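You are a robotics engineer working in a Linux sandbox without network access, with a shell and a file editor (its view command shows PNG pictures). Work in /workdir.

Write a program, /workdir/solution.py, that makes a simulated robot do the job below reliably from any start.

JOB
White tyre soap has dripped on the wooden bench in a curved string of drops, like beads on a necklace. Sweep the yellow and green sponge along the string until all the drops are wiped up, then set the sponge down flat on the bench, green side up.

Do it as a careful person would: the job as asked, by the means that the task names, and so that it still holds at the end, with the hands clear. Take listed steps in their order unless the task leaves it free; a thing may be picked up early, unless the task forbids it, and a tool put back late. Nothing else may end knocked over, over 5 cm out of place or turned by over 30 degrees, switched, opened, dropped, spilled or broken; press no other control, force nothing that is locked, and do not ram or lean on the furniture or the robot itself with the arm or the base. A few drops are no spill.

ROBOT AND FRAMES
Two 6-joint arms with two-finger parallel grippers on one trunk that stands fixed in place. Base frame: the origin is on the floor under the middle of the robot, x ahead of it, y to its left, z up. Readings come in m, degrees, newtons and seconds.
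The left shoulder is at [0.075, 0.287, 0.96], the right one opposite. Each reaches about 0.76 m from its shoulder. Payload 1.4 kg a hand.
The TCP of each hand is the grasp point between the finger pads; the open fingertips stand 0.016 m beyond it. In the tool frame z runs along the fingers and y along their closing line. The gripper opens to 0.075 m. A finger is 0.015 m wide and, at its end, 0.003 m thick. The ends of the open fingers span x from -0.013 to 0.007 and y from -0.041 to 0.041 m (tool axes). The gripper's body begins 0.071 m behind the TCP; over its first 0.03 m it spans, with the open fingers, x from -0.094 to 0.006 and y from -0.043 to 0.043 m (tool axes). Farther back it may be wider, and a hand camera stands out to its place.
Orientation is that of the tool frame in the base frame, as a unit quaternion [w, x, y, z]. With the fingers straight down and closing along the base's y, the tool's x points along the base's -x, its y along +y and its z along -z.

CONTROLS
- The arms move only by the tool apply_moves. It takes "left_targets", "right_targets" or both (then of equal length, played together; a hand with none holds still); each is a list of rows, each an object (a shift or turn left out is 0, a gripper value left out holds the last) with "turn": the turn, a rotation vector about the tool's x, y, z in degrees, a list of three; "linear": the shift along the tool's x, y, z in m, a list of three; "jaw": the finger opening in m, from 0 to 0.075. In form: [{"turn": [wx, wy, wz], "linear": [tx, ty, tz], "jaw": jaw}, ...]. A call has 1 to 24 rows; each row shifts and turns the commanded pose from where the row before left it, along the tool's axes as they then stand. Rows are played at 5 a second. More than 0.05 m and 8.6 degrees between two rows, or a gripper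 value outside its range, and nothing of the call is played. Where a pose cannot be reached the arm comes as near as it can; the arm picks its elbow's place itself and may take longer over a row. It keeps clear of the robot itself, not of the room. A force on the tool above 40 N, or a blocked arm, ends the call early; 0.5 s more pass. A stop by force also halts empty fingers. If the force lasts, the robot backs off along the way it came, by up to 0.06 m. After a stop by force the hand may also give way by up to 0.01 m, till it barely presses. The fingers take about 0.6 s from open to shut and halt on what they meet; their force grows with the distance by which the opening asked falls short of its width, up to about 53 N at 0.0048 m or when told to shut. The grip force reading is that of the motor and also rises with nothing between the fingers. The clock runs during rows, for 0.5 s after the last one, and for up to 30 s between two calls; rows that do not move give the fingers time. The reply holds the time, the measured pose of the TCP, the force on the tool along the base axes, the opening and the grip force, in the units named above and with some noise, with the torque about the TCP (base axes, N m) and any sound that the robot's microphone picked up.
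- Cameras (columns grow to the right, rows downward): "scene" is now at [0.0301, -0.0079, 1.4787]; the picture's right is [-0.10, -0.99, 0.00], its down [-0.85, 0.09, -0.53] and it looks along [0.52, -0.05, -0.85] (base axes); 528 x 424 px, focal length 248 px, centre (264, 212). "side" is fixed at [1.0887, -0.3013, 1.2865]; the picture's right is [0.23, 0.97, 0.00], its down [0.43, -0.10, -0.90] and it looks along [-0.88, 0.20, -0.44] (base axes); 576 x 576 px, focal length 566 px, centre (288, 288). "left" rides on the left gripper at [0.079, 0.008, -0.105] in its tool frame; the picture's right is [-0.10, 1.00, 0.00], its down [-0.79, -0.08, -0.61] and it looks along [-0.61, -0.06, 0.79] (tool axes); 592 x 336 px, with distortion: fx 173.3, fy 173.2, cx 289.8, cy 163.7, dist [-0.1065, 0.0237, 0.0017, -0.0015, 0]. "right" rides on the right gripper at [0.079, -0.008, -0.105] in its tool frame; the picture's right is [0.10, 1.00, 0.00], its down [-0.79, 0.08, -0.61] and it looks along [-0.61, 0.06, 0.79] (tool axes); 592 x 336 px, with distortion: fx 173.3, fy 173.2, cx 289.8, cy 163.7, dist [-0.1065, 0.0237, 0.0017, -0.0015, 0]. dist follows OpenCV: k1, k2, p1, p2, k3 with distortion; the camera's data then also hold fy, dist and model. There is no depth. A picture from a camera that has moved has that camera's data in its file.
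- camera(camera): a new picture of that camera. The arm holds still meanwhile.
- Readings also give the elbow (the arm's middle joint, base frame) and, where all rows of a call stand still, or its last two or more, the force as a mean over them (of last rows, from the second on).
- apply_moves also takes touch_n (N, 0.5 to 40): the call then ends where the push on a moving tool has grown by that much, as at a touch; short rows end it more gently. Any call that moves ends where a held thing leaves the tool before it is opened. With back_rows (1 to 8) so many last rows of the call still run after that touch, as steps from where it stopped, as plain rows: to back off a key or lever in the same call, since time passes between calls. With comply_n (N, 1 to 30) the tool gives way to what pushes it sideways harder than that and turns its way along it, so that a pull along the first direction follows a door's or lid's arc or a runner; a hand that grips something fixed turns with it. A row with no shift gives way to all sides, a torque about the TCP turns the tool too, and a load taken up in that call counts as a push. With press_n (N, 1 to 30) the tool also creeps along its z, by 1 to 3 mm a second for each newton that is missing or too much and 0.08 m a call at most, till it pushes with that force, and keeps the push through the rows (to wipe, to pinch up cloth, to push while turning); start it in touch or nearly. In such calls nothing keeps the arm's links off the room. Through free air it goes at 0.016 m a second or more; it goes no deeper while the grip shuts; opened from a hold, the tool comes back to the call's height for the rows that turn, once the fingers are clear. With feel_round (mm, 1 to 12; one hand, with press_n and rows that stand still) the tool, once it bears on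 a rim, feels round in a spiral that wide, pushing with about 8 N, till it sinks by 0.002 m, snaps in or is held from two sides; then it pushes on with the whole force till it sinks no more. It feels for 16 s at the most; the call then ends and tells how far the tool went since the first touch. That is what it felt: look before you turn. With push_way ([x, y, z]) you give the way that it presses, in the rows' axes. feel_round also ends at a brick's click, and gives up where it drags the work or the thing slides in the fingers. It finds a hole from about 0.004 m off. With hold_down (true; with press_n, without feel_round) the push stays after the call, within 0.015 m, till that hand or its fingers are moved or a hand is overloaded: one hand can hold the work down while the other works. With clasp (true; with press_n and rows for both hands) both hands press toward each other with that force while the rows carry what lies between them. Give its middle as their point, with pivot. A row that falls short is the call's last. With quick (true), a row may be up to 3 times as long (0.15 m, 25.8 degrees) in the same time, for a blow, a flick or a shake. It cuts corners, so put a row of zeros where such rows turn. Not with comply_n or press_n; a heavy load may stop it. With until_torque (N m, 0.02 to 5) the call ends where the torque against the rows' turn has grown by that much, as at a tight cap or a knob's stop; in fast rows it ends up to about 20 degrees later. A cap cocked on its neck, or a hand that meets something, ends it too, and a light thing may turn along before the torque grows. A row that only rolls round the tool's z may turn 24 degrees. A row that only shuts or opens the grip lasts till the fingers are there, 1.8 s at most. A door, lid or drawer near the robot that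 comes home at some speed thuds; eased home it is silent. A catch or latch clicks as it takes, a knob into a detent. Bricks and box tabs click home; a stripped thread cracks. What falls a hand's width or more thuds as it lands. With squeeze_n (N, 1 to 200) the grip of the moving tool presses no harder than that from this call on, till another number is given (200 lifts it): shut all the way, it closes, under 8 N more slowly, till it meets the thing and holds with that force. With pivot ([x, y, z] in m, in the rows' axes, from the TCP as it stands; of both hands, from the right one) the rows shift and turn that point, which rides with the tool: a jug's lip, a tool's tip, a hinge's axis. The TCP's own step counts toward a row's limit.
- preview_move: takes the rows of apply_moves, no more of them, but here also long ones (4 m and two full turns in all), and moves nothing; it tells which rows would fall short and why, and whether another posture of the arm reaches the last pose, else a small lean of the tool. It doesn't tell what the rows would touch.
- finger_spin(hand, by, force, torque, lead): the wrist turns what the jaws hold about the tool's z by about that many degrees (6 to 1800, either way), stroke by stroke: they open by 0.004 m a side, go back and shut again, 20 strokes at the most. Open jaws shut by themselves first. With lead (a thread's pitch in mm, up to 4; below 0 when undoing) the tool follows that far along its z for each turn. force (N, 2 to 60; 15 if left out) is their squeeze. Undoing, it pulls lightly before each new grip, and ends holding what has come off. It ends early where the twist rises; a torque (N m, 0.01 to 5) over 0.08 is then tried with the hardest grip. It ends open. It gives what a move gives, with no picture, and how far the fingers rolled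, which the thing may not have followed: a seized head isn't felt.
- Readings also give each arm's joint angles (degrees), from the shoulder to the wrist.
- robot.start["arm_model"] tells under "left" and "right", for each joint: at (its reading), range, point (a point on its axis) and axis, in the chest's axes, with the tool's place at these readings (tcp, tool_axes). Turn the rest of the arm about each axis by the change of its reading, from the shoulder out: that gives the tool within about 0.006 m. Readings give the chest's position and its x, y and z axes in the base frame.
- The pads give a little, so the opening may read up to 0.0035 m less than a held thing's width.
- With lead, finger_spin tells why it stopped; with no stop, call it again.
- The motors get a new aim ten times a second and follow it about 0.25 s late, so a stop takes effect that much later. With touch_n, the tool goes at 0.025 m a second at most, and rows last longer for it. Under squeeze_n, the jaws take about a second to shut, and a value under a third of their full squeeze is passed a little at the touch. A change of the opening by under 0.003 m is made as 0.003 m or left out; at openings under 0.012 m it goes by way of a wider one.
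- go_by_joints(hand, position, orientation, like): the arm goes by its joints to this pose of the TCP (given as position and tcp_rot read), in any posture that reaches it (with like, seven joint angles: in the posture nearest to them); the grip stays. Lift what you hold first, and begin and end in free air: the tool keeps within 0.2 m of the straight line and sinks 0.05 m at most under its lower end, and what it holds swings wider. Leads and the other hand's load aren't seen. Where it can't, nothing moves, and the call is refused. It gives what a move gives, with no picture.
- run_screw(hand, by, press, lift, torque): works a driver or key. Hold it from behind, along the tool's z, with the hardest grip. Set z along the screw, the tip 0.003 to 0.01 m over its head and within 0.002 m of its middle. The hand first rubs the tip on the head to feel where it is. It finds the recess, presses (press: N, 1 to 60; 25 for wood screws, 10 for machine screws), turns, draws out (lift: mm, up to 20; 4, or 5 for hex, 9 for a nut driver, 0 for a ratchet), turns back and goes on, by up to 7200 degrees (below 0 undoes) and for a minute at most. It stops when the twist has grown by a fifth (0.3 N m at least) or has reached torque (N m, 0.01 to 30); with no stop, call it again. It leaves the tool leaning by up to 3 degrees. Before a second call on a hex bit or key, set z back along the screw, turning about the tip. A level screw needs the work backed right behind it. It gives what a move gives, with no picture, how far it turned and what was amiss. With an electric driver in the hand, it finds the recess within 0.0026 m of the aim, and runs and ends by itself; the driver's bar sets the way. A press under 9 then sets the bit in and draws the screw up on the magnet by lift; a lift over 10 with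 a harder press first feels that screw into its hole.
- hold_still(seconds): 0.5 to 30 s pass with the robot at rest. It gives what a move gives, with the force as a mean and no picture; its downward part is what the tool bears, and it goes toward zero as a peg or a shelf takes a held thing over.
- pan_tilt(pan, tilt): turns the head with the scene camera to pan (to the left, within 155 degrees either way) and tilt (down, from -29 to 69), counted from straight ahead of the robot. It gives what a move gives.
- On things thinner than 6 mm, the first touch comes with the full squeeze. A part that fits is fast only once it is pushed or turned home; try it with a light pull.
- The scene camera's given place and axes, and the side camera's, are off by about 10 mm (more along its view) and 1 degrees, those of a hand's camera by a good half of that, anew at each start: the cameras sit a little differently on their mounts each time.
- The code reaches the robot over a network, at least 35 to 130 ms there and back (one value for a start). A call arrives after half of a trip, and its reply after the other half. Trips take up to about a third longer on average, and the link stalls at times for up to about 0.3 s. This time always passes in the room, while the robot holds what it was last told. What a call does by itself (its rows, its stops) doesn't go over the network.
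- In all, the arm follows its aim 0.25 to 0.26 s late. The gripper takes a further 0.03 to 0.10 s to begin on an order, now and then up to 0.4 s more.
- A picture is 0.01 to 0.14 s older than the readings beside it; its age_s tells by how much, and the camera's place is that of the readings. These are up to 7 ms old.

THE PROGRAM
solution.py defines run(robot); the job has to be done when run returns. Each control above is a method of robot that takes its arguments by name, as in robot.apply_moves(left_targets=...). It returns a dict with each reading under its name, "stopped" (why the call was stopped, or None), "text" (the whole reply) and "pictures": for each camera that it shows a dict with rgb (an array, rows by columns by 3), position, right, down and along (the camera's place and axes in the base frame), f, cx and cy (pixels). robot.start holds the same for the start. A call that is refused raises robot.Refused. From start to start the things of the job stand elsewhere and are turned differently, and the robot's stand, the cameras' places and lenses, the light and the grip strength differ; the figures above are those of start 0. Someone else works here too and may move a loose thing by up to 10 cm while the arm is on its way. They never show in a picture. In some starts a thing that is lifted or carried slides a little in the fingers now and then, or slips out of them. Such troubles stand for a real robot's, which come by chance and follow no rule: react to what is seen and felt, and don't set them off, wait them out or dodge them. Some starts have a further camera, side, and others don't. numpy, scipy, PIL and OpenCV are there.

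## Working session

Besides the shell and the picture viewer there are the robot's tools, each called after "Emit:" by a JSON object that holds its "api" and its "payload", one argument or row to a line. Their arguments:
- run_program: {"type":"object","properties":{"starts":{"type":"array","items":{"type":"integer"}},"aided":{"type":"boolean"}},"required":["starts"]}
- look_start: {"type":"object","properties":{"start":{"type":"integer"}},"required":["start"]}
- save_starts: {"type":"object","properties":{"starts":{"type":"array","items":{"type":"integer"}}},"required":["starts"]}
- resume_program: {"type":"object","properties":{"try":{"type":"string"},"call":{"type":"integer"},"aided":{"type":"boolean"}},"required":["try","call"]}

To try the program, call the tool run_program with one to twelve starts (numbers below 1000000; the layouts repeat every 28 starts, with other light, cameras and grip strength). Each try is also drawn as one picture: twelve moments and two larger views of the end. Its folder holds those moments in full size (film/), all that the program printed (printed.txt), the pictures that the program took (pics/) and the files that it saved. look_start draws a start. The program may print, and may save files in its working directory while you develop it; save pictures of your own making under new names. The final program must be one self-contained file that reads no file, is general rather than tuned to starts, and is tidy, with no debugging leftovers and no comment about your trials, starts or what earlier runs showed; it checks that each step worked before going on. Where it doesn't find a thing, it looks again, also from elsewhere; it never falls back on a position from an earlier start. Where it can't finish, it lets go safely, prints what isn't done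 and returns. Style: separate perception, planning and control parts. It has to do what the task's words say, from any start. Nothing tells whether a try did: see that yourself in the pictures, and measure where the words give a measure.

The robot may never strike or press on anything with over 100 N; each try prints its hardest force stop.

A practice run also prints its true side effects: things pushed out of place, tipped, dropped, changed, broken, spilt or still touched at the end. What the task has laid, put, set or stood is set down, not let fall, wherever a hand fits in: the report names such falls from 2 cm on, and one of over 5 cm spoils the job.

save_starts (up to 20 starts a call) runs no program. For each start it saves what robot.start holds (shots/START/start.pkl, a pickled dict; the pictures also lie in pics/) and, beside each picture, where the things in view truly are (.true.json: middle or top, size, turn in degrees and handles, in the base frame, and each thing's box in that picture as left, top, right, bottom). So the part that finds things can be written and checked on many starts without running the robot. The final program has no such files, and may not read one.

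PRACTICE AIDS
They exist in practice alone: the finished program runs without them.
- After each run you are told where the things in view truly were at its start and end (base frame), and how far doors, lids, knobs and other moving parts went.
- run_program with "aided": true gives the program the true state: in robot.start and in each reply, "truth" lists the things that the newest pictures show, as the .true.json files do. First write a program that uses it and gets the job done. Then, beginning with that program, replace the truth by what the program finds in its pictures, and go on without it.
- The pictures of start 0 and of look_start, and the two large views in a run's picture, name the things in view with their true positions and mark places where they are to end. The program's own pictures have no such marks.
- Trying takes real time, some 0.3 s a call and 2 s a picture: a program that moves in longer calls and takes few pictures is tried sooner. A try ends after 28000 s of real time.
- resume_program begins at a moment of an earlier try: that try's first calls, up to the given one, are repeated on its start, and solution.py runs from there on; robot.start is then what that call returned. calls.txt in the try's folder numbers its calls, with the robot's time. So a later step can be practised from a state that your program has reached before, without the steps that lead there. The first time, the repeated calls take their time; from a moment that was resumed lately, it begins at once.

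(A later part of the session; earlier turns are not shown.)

Emit:
{"api": "run_program", "payload": {
  "starts": [58820,61621,64422,67223,70024,72825,75626,78427]
}}

```text
start 58820: the program ran to its end; ended at 110 s after 46 calls; force stops 0; side effects: none; picture: runs/016_start58820/film.png
truly, at the start (base frame, m): sponge middle [0.591, -0.099, 0.816]; new inner tube valve middle [0.674, -0.24, 0.836], turned -90.0 degrees
truly, at the end (base frame, m): sponge middle [0.533, -0.195, 0.816]; left bench drawer middle [0.538, 0.37, 0.685], slid to 0.0 (shut 0.0, open 0.33)
truly, parts that move: left bench drawer slides from 0 (shut) to 330 (open) mm: 0 at the start, 0 to 0 on the way, 0 at the end; fifteenth length of the rear tyre bead turns from 0 (shut) to 85 (open) degrees: -0 at the start, -0 to -0 on the way, -0 at the end; fourteenth length of the rear tyre bead turns from 0 (shut) to 85 (open) degrees: -0 at the start, -0 to -0 on the way, -0 at the end; thirteenth length of the rear tyre bead turns from 0 (shut) to 85 (open) degrees: -0 at the start, -0 to -0 on the way, -0 at the end; twelfth length of the rear tyre bead turns from 0 (shut) to 85 (open) degrees: -0 at the start, -0 to -0 on the way, -0 at the end; sixteenth length of the rear tyre bead turns from 0 (shut) to 85 (open) degrees: -0 at the start, -0 to -0 on the way, -0 at the end
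Done: the drops are wiped up, and the sponge lies flat, green side up.

start 61621: the program ran to its end; ended at 136 s after 71 calls; force stops 0; side effects: none; picture: runs/016_start61621/film.png
truly, at the start (base frame, m): sponge middle [0.589, -0.123, 0.816]; new inner tube valve middle [0.674, -0.19, 0.836], turned -90.0 degrees; red valve tool middle [0.71, 0.199, 0.806], turned -70.0 degrees
truly, at the end (base frame, m): sponge middle [0.55, 0.375, 0.816]; left bench drawer middle [0.538, 0.42, 0.685], slid to 0.0 (shut 0.0, open 0.33); right bench drawer middle [0.538, -0.62, 0.685], slid to 0.0 (shut 0.0, open 0.33); thirteenth length of the rear tyre bead middle [0.717, 0.454, 0.898], turned to -0.0 degrees (shut 0.0, open 85.0)
truly, parts that move: left bench drawer slides from 0 (shut) to 330 (open) mm: 0 at the start, 0 to 0 on the way, 0 at the end; right bench drawer slides from 0 (shut) to 330 (open) mm: 0 at the start, 0 to 0 on the way, 0 at the end; fourteenth length of the rear tyre bead turns from 0 (shut) to 85 (open) degrees: -0 at the start, -0 to -0 on the way, -0 at the end; fifteenth length of the rear tyre bead turns from 0 (shut) to 85 (open) degrees: -0 at the start, -0 to -0 on the way, -0 at the end; thirteenth length of the rear tyre bead turns from 0 (shut) to 85 (open) degrees: -0 at the start, -0 to -0 on the way, -0 at the end; sixteenth length of the rear tyre bead turns from 0 (shut) to 85 (open) degrees: -0 at the start, -0 to -0 on the way, -0 at the end; twelfth length of the rear tyre bead turns from 0 (shut) to 85 (open) degrees: -0 at the start, -0 to -0 on the way, -0 at the end; eleventh length of the rear tyre bead turns from 0 (shut) to 85 (open) degrees: -0 at the start, -0 to -0 on the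 way, -0 at the end
Done: the drops are wiped up, and the sponge lies flat, green side up.

start 64422: the program ran to its end; ended at 96 s after 46 calls; force stops 0; side effects: none; picture: runs/016_start64422/film.png
truly, at the start (base frame, m): sponge middle [0.414, -0.099, 0.816]; new inner tube valve middle [0.624, -0.14, 0.836], turned -90.0 degrees
truly, at the end (base frame, m): sponge middle [0.502, 0.415, 0.816]; left bench drawer middle [0.488, 0.47, 0.685], slid to 0.0 (shut 0.0, open 0.33); right bench drawer middle [0.488, -0.57, 0.685], slid to 0.0 (shut 0.0, open 0.33); thirteenth length of the rear tyre bead middle [0.667, 0.504, 0.898], turned to -0.0 degrees (shut 0.0, open 85.0); twelfth length of the rear tyre bead middle [0.667, 0.595, 0.898], turned to -0.0 degrees (shut 0.0, open 85.0); fourteenth length of the rear tyre bead middle [0.702, 0.421, 0.898], turned to -0.0 degrees (shut 0.0, open 85.0)
truly, parts that move: left bench drawer slides from 0 (shut) to 330 (open) mm: 0 at the start, 0 to 0 on the way, 0 at the end; thirteenth length of the rear tyre bead turns from 0 (shut) to 85 (open) degrees: -0 at the start, -0 to -0 on the way, -0 at the end; twelfth length of the rear tyre bead turns from 0 (shut) to 85 (open) degrees: -0 at the start, -0 to -0 on the way, -0 at the end; fourteenth length of the rear tyre bead turns from 0 (shut) to 85 (open) degrees: -0 at the start, -0 to -0 on the way, -0 at the end; right bench drawer slides from 0 (shut) to 330 (open) mm: 0 at the start, 0 to 0 on the way, 0 at the end; fifteenth length of the rear tyre bead turns from 0 (shut) to 85 (open) degrees: -0 at the start, -0 to -0 on the way, -0 at the end; sixteenth length of the rear tyre bead turns from 0 (shut) to 85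 (open) degrees: -0 at the start, -0 to -0 on the way, -0 at the end; eleventh length of the rear tyre bead turns from 0 (shut) to 85 (open) degrees: -0 at the start, -0 to -0 on the way, -0 at the end
Done: the drops are wiped up, and the sponge lies flat, green side up.

start 67223: the program ran to its end; ended at 105 s after 45 calls; force stops 0; side effects: none; picture: runs/016_start67223/film.png
truly, at the start (base frame, m): sponge middle [0.568, 0.002, 0.816]; red valve tool middle [0.71, 0.249, 0.806], turned -70.0 degrees; new inner tube valve middle [0.674, -0.14, 0.836], turned -90.0 degrees; left bench drawer middle [0.538, 0.47, 0.685], slid to 0.0 (shut 0.0, open 0.33)
truly, at the end (base frame, m): sponge middle [0.546, 0.407, 0.816]; left bench drawer middle [0.538, 0.47, 0.685], slid to 0.0 (shut 0.0, open 0.33); right bench drawer middle [0.538, -0.57, 0.685], slid to 0.0 (shut 0.0, open 0.33)
truly, parts that move: left bench drawer slides from 0 (shut) to 330 (open) mm: 0 at the start, 0 to 0 on the way, 0 at the end; right bench drawer slides from 0 (shut) to 330 (open) mm: 0 at the start, 0 to 0 on the way, 0 at the end; fifteenth length of the rear tyre bead turns from 0 (shut) to 85 (open) degrees: -0 at the start, -0 to -0 on the way, -0 at the end; fourteenth length of the rear tyre bead turns from 0 (shut) to 85 (open) degrees: -0 at the start, -0 to -0 on the way, -0 at the end; thirteenth length of the rear tyre bead turns from 0 (shut) to 85 (open) degrees: -0 at the start, -0 to -0 on the way, -0 at the end; sixteenth length of the rear tyre bead turns from 0 (shut) to 85 (open) degrees: -0 at the start, -0 to -0 on the way, -0 at the end; twelfth length of the rear tyre bead turns from 0 (shut) to 85 (open) degrees: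 -0 at the start, -0 to -0 on the way, -0 at the end; eleventh length of the rear tyre bead turns from 0 (shut) to 85 (open) degrees: -0 at the start, -0 to -0 on the way, -0 at the end
Done: the drops are wiped up, and the sponge lies flat, green side up.

start 70024: the program ran to its end; ended at 111 s after 46 calls; force stops 0; side effects: none; picture: runs/016_start70024/film.png
truly, at the start (base frame, m): sponge middle [0.47, -0.164, 0.816]; new inner tube valve middle [0.674, -0.24, 0.836], turned -90.0 degrees
truly, at the end (base frame, m): sponge middle [0.537, -0.199, 0.816]; left bench drawer middle [0.538, 0.37, 0.685], slid to 0.0 (shut 0.0, open 0.33)
truly, parts that move: left bench drawer slides from 0 (shut) to 330 (open) mm: 0 at the start, 0 to 0 on the way, 0 at the end; fourteenth length of the rear tyre bead turns from 0 (shut) to 85 (open) degrees: -0 at the start, -0 to -0 on the way, -0 at the end; fifteenth length of the rear tyre bead turns from 0 (shut) to 85 (open) degrees: -0 at the start, -0 to -0 on the way, -0 at the end; thirteenth length of the rear tyre bead turns from 0 (shut) to 85 (open) degrees: -0 at the start, -0 to -0 on the way, -0 at the end; sixteenth length of the rear tyre bead turns from 0 (shut) to 85 (open) degrees: -0 at the start, -0 to -0 on the way, -0 at the end; twelfth length of the rear tyre bead turns from 0 (shut) to 85 (open) degrees: -0 at the start, -0 to -0 on the way, -0 at the end
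Done: the drops are wiped up, and the sponge lies flat, green side up.

start 72825: the program ran to its end; ended at 111 s after 46 calls; force stops 0; side effects: none; picture: runs/016_start72825/film.png
truly, at the start (base frame, m): sponge middle [0.476, -0.226, 0.816]; new inner tube valve middle [0.674, -0.24, 0.836], turned -90.0 degrees
truly, at the end (base frame, m): sponge middle [0.543, -0.195, 0.816]; left bench drawer middle [0.538, 0.37, 0.685], slid to 0.0 (shut 0.0, open 0.33); thirteenth length of the rear tyre bead middle [0.717, 0.404, 0.898], turned to -0.0 degrees (shut 0.0, open 85.0)
truly, parts that move: left bench drawer slides from 0 (shut) to 330 (open) mm: 0 at the start, 0 to 0 on the way, 0 at the end; thirteenth length of the rear tyre bead turns from 0 (shut) to 85 (open) degrees: -0 at the start, -0 to -0 on the way, -0 at the end; right bench drawer slides from 0 (shut) to 330 (open) mm: 0 at the start, 0 to 0 on the way, 0 at the end; fourteenth length of the rear tyre bead turns from 0 (shut) to 85 (open) degrees: -0 at the start, -0 to -0 on the way, -0 at the end; fifteenth length of the rear tyre bead turns from 0 (shut) to 85 (open) degrees: -0 at the start, -0 to -0 on the way, -0 at the end; sixteenth length of the rear tyre bead turns from 0 (shut) to 85 (open) degrees: -0 at the start, -0 to -0 on the way, -0 at the end; twelfth length of the rear tyre bead turns from 0 (shut) to 85 (open) degrees: -0 at the start, -0 to -0 on the way, -0 at the end
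Done: the drops are wiped up, and the sponge lies flat, green side up.

start 75626: the program ran to its end; ended at 133 s after 67 calls; force stops 0; side effects: none; picture: runs/016_start75626/film.png
truly, at the start (base frame, m): sponge middle [0.55, -0.126, 0.816]; new inner tube valve middle [0.674, -0.24, 0.836], turned -90.0 degrees; red valve tool middle [0.71, 0.149, 0.806], turned -70.0 degrees; left bench drawer middle [0.538, 0.37, 0.685], slid to 0.0 (shut 0.0, open 0.33)
truly, at the end (base frame, m): sponge middle [0.538, 0.296, 0.816]; left bench drawer middle [0.538, 0.37, 0.685], slid to 0.0 (shut 0.0, open 0.33); thirteenth length of the rear tyre bead middle [0.717, 0.404, 0.898], turned to -0.0 degrees (shut 0.0, open 85.0)
truly, parts that move: left bench drawer slides from 0 (shut) to 330 (open) mm: 0 at the start, 0 to 0 on the way, 0 at the end; thirteenth length of the rear tyre bead turns from 0 (shut) to 85 (open) degrees: -0 at the start, -0 to -0 on the way, -0 at the end; fourteenth length of the rear tyre bead turns from 0 (shut) to 85 (open) degrees: -0 at the start, -0 to -0 on the way, -0 at the end; fifteenth length of the rear tyre bead turns from 0 (shut) to 85 (open) degrees: -0 at the start, -0 to -0 on the way, -0 at the end; sixteenth length of the rear tyre bead turns from 0 (shut) to 85 (open) degrees: -0 at the start, -0 to -0 on the way, -0 at the end; twelfth length of the rear tyre bead turns from 0 (shut) to 85 (open) degrees: -0 at the start, -0 to -0 on the way, -0 at the end; eleventh length of the rear tyre bead turns from 0 (shut) to 85 (open) degrees: -0 at the start, -0 to -0 on the way, -0 at the end
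Done: the drops are wiped up, and the sponge lies flat, green side up.

start 78427: the program ran to its end; ended at 126 s after 69 calls; force stops 0; side effects: none; picture: runs/016_start78427/film.png
truly, at the start (base frame, m): sponge middle [0.54, -0.175, 0.816]; red valve tool middle [0.66, 0.249, 0.806], turned -70.0 degrees; right bench drawer middle [0.488, -0.57, 0.685], slid to 0.0 (shut 0.0, open 0.33)
truly, at the end (base frame, m): sponge middle [0.483, 0.391, 0.816]; left bench drawer middle [0.488, 0.47, 0.685], slid to 0.0 (shut 0.0, open 0.33); right bench drawer middle [0.488, -0.57, 0.685], slid to 0.0 (shut 0.0, open 0.33); thirteenth length of the rear tyre bead middle [0.667, 0.504, 0.898], turned to -0.0 degrees (shut 0.0, open 85.0); twelfth length of the rear tyre bead middle [0.667, 0.595, 0.898], turned to -0.0 degrees (shut 0.0, open 85.0); fourteenth length of the rear tyre bead middle [0.702, 0.421, 0.898], turned to -0.0 degrees (shut 0.0, open 85.0); red valve tool middle [0.66, 0.249, 0.806], turned -70.0 degrees
truly, parts that move: right bench drawer slides from 0 (shut) to 330 (open) mm: 0 at the start, 0 to 0 on the way, 0 at the end; left bench drawer slides from 0 (shut) to 330 (open) mm: 0 at the start, 0 to 0 on the way, 0 at the end; thirteenth length of the rear tyre bead turns from 0 (shut) to 85 (open) degrees: -0 at the start, -0 to -0 on the way, -0 at the end; twelfth length of the rear tyre bead turns from 0 (shut) to 85 (open) degrees: -0 at the start, -0 to -0 on the way, -0 at the end; fourteenth length of the rear tyre bead turns from 0 (shut) to 85 (open) degrees: -0 at the start, -0 to -0 on the way, -0 at the end; fifteenth length of the rear tyre bead turns from 0 (shut) to 85 (open) degrees: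 -0 at the start, -0 to -0 on the way, -0 at the end; sixteenth length of the rear tyre bead turns from 0 (shut) to 85 (open) degrees: -0 at the start, -0 to -0 on the way, -0 at the end; eleventh length of the rear tyre bead turns from 0 (shut) to 85 (open) degrees: -0 at the start, -0 to -0 on the way, -0 at the end
Done: the drops are wiped up, and the sponge lies flat, green side up.
```

```bash
cd /workdir && md5sum solution.py && cat dev/film.py && python3 dev/film.py runs/015_start* runs/016_start*
```

```text
d6997bdcb2046ada4f470200f1d58beb  solution.py
# enhanced residual picture of the last scene picture round the string: blue ratio 0.95..1.15
import warnings; warnings.simplefilter('ignore')
import sys,pickle,glob,json,numpy as np
from PIL import Image
exec(''.join(open('/workdir/src/'+f).read() for f in ['a_head.py','b_perc.py','c_plan.py']))
ims=[]
def load(f):
    p=json.load(open(f[:-4]+'.json')); p=p.get('camera',p) if isinstance(p.get('camera'),dict) else p
    p['rgb']=np.array(Image.open(f).convert('RGB')); return p
for run in sys.argv[1:]:
    F=sorted(glob.glob(run+'/pics/*_scene.png'))[1:]
    v=View(load(F[0])); b=BenchMap(v,0.8,find_sponge(v,0.8)); st=b.string()&b.soap
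    c=np.argwhere(st).mean(0).astype(int)
    v=View(load(F[-1])); e=BenchMap(v,0.8,find_sponge(v,0.8))
    clean=e.wood&~e.covered&~ndimage.binary_dilation(st,iterations=3)
    r=e.rgb/e.wood_colour(clean,0.015)
    q=ndimage.gaussian_filter(r[...,2]/r[...,0],1.0)
    inner=ndimage.binary_erosion(st)
    Z=3; sl=np.s_[c[0]-25:c[0]+25,c[1]-45:c[1]+45]; wide=np.s_[c[0]-25:c[0]+25,c[1]-108:c[1]+108]
    a=cv2.resize(np.clip(e.rgb[wide],0,255).astype(np.uint8)[...,::-1],None,fx=Z,fy=Z,interpolation=cv2.INTER_CUBIC)
    g=cv2.resize(cv2.applyColorMap(np.clip((q[sl]-0.97)/0.12*255,0,255).astype(np.uint8),cv2.COLORMAP_VIRIDIS),None,fx=Z,fy=Z)
    cs,_=cv2.findContours(cv2.resize(st[sl].astype(np.uint8),None,fx=Z,fy=Z,interpolation=0),1,1); cv2.drawContours(g,cs,-1,(0,0,255),1)
    im=np.hstack([a[::-1,::-1],g[::-1,::-1]]).copy()
    cv2.putText(im,run.split('start')[-1],(3,16),0,0.6,(0,255,255),2); ims.append(im)
    print(run,'blue',r[...,2][inner].mean().round(3),'b/r mean',q[inner].mean().round(3),'max',q[inner].max().round(3),'soap',int((e.soap&e.near(st,0.06)).sum()))
C=2
while len(ims)%C: ims.append(np.zeros_like(ims[0]))
cv2.imwrite('/workdir/dev/m.png',np.vstack([np.hstack(ims[j:j+C]) for j in range(0,len(ims),C)]))
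runs/015_start36412 blue 1.007 b/r mean 0.999 max 1.022 soap 0
runs/015_start39213 blue 1.003 b/r mean 0.998 max 1.019 soap 0
runs/015_start42014 blue 1.005 b/r mean 0.997 max 1.029 soap 0
runs/015_start44815 blue 1.007 b/r mean 1.003 max 1.033 soap 0
runs/015_start47616 blue 1.008 b/r mean 0.999 max 1.023 soap 0
runs/015_start50417 blue 1.005 b/r mean 0.999 max 1.02 soap 0
runs/015_start53218 blue 1.003 b/r mean 0.995 max 1.022 soap 0
runs/015_start56019 blue 1.006 b/r mean 0.997 max 1.021 soap 0
runs/016_start58820 blue 1.005 b/r mean 1.0 max 1.02 soap 0
runs/016_start61621 blue 1.004 b/r mean 0.997 max 1.02 soap 0
runs/016_start64422 blue 1.007 b/r mean 0.999 max 1.02 soap 0
runs/016_start67223 blue 1.005 b/r mean 0.997 max 1.029 soap 0
runs/016_start70024 blue 1.006 b/r mean 0.999 max 1.021 soap 0
runs/016_start72825 blue 1.007 b/r mean 0.999 max 1.02 soap 0
runs/016_start75626 blue 1.012 b/r mean 1.003 max 1.026 soap 0
runs/016_start78427 blue 1.008 b/r mean 0.998 max 1.021 soap 0
```

View /workdir/dev/m.png

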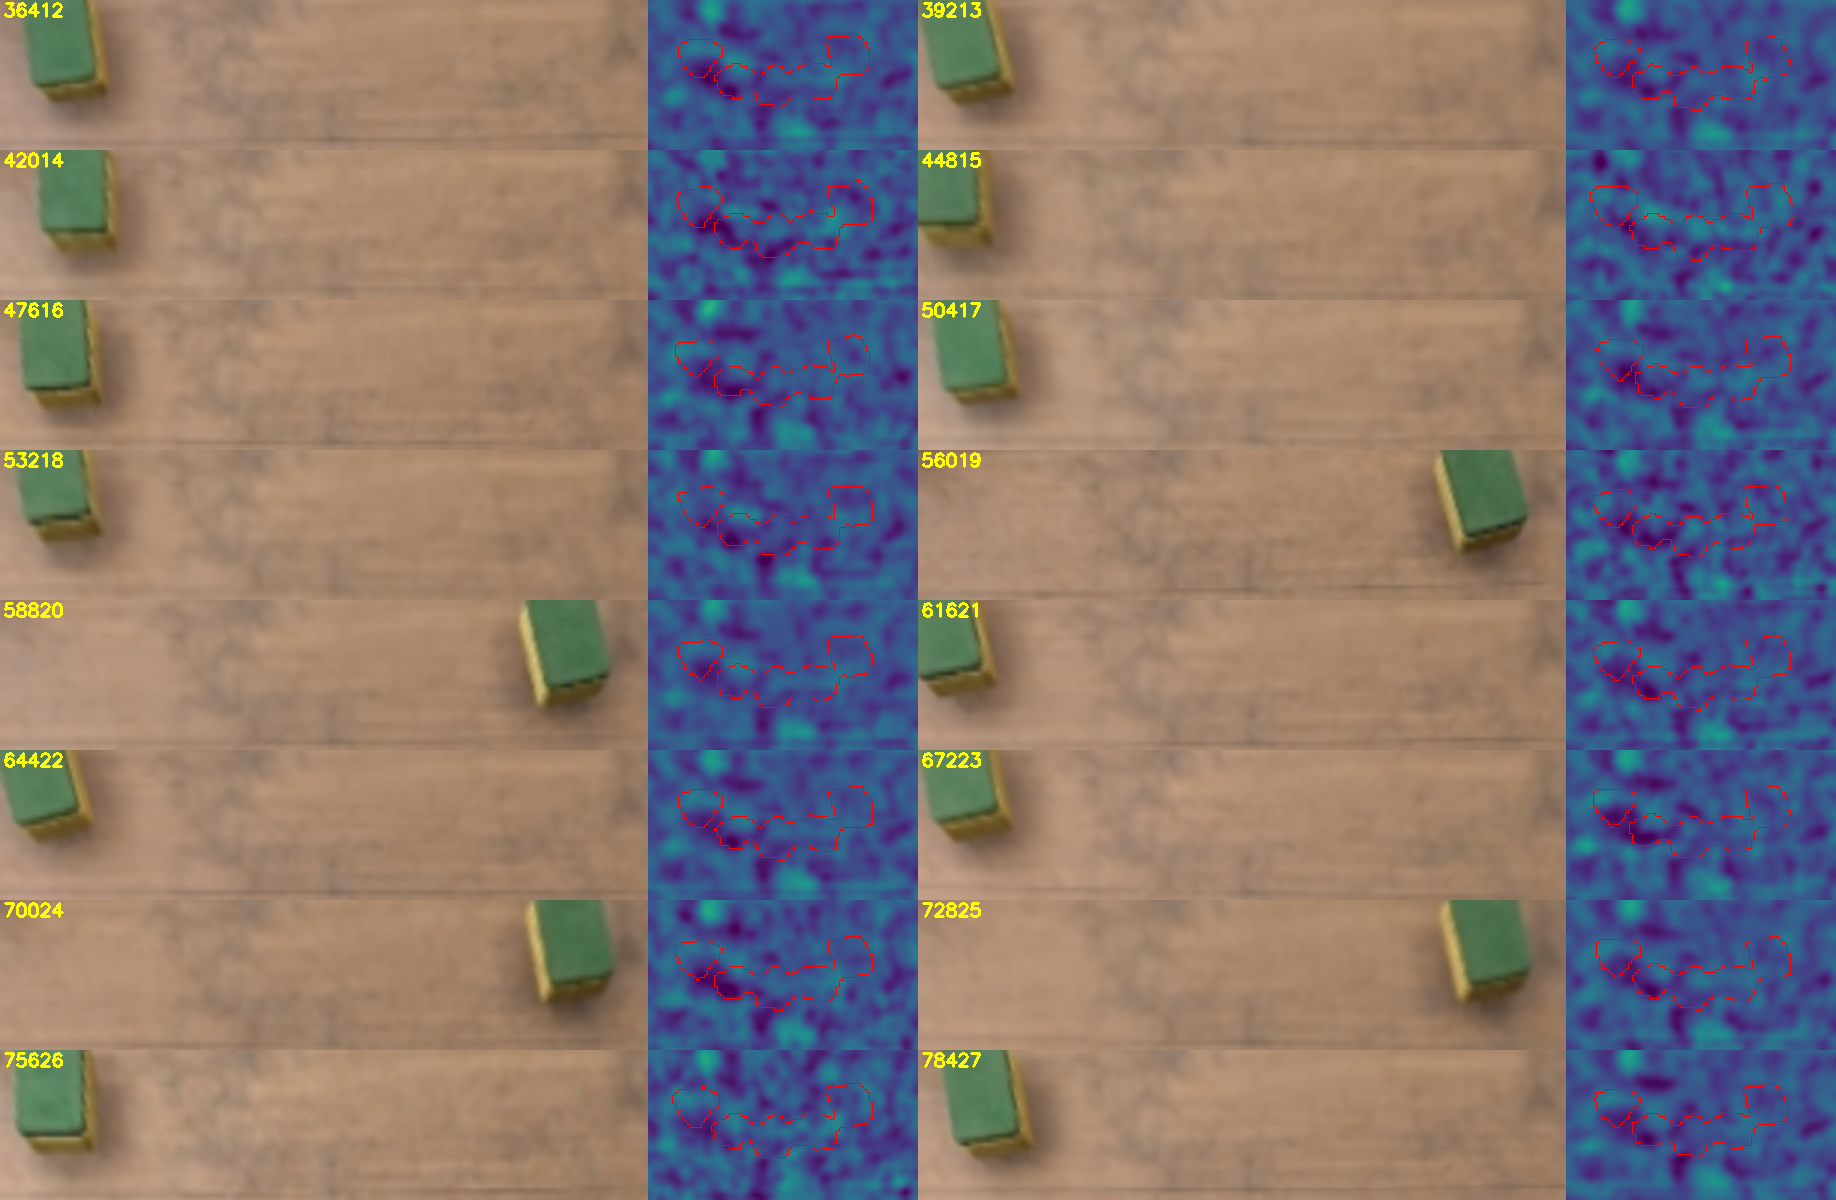

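```bash
cd /workdir && python3 -m py_compile solution.py && echo compiles; grep -nE "open\(|imwrite|\.save\(|pickle|truth|aided|TODO|debug|trial" solution.py; echo "--- prints"; grep -n "print(" solution.py; echo "--- logs"; for d in runs/014_start* runs/015_start* runs/016_start*; do echo "$(basename $d): $(wc -l < $d/printed.txt) lines | $(tail -n 1 $d/printed.txt)"; done; echo; grep -il "left the tool\|leaves the tool\|slipped" runs/01[456]_start*/calls.txt | wc -l; ls runs/016_start78427
```

```text
compiles
707:    def is_open(self):
--- prints
825:                print(f"Setback: {setback}.")
840:            print("Not done: the drops are not all wiped up.")
842:            print("Not done: the sponge is not set down flat, green side up.")
844:            print("Done: the drops are wiped up, and the sponge lies flat, green side up.")
1033:                print(f"Setback while letting go: {setback}.")
--- logs
014_start11203: 1 lines | Done: the drops are wiped up, and the sponge lies flat, green side up.
014_start14004: 1 lines | Done: the drops are wiped up, and the sponge lies flat, green side up.
014_start16805: 1 lines | Done: the drops are wiped up, and the sponge lies flat, green side up.
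014_start19606: 1 lines | Done: the drops are wiped up, and the sponge lies flat, green side up.
014_start22407: 1 lines | Done: the drops are wiped up, and the sponge lies flat, green side up.
014_start25208: 1 lines | Done: the drops are wiped up, and the sponge lies flat, green side up.
014_start2800: 1 lines | Done: the drops are wiped up, and the sponge lies flat, green side up.
014_start28009: 1 lines | Done: the drops are wiped up, and the sponge lies flat, green side up.
014_start30810: 1 lines | Done: the drops are wiped up, and the sponge lies flat, green side up.
014_start33611: 1 lines | Done: the drops are wiped up, and the sponge lies flat, green side up.
014_start5601: 1 lines | Done: the drops are wiped up, and the sponge lies flat, green side up.
014_start8402: 1 lines | Done: the drops are wiped up, and the sponge lies flat, green side up.
015_start36412: 1 lines | Done: the drops are wiped up, and the sponge lies flat, green side up.
015_start39213: 1 lines | Done: the drops are wiped up, and the sponge lies flat, green side up.
015_start42014: 1 lines | Done: the drops are wiped up, and the sponge lies flat, green side up.
015_start44815: 1 lines | Done: the drops are wiped up, and the sponge lies flat, green side up.
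015_start47616: 1 lines | Done: the drops are wiped up, and the sponge lies flat, green side up.
015_start50417: 1 lines | Done: the drops are wiped up, and the sponge lies flat, green side up.
015_start53218: 1 lines | Done: the drops are wiped up, and the sponge lies flat, green side up.
015_start56019: 1 lines | Done: the drops are wiped up, and the sponge lies flat, green side up.
016_start58820: 1 lines | Done: the drops are wiped up, and the sponge lies flat, green side up.
016_start61621: 1 lines | Done: the drops are wiped up, and the sponge lies flat, green side up.
016_start64422: 1 lines | Done: the drops are wiped up, and the sponge lies flat, green side up.
016_start67223: 1 lines | Done: the drops are wiped up, and the sponge lies flat, green side up.
016_start70024: 1 lines | Done: the drops are wiped up, and the sponge lies flat, green side up.
016_start72825: 1 lines | Done: the drops are wiped up, and the sponge lies flat, green side up.
016_start75626: 1 lines | Done: the drops are wiped up, and the sponge lies flat, green side up.
016_start78427: 1 lines | Done: the drops are wiped up, and the sponge lies flat, green side up.

0
calls.txt
film
film.png
pics
printed.txt
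solution.py
```

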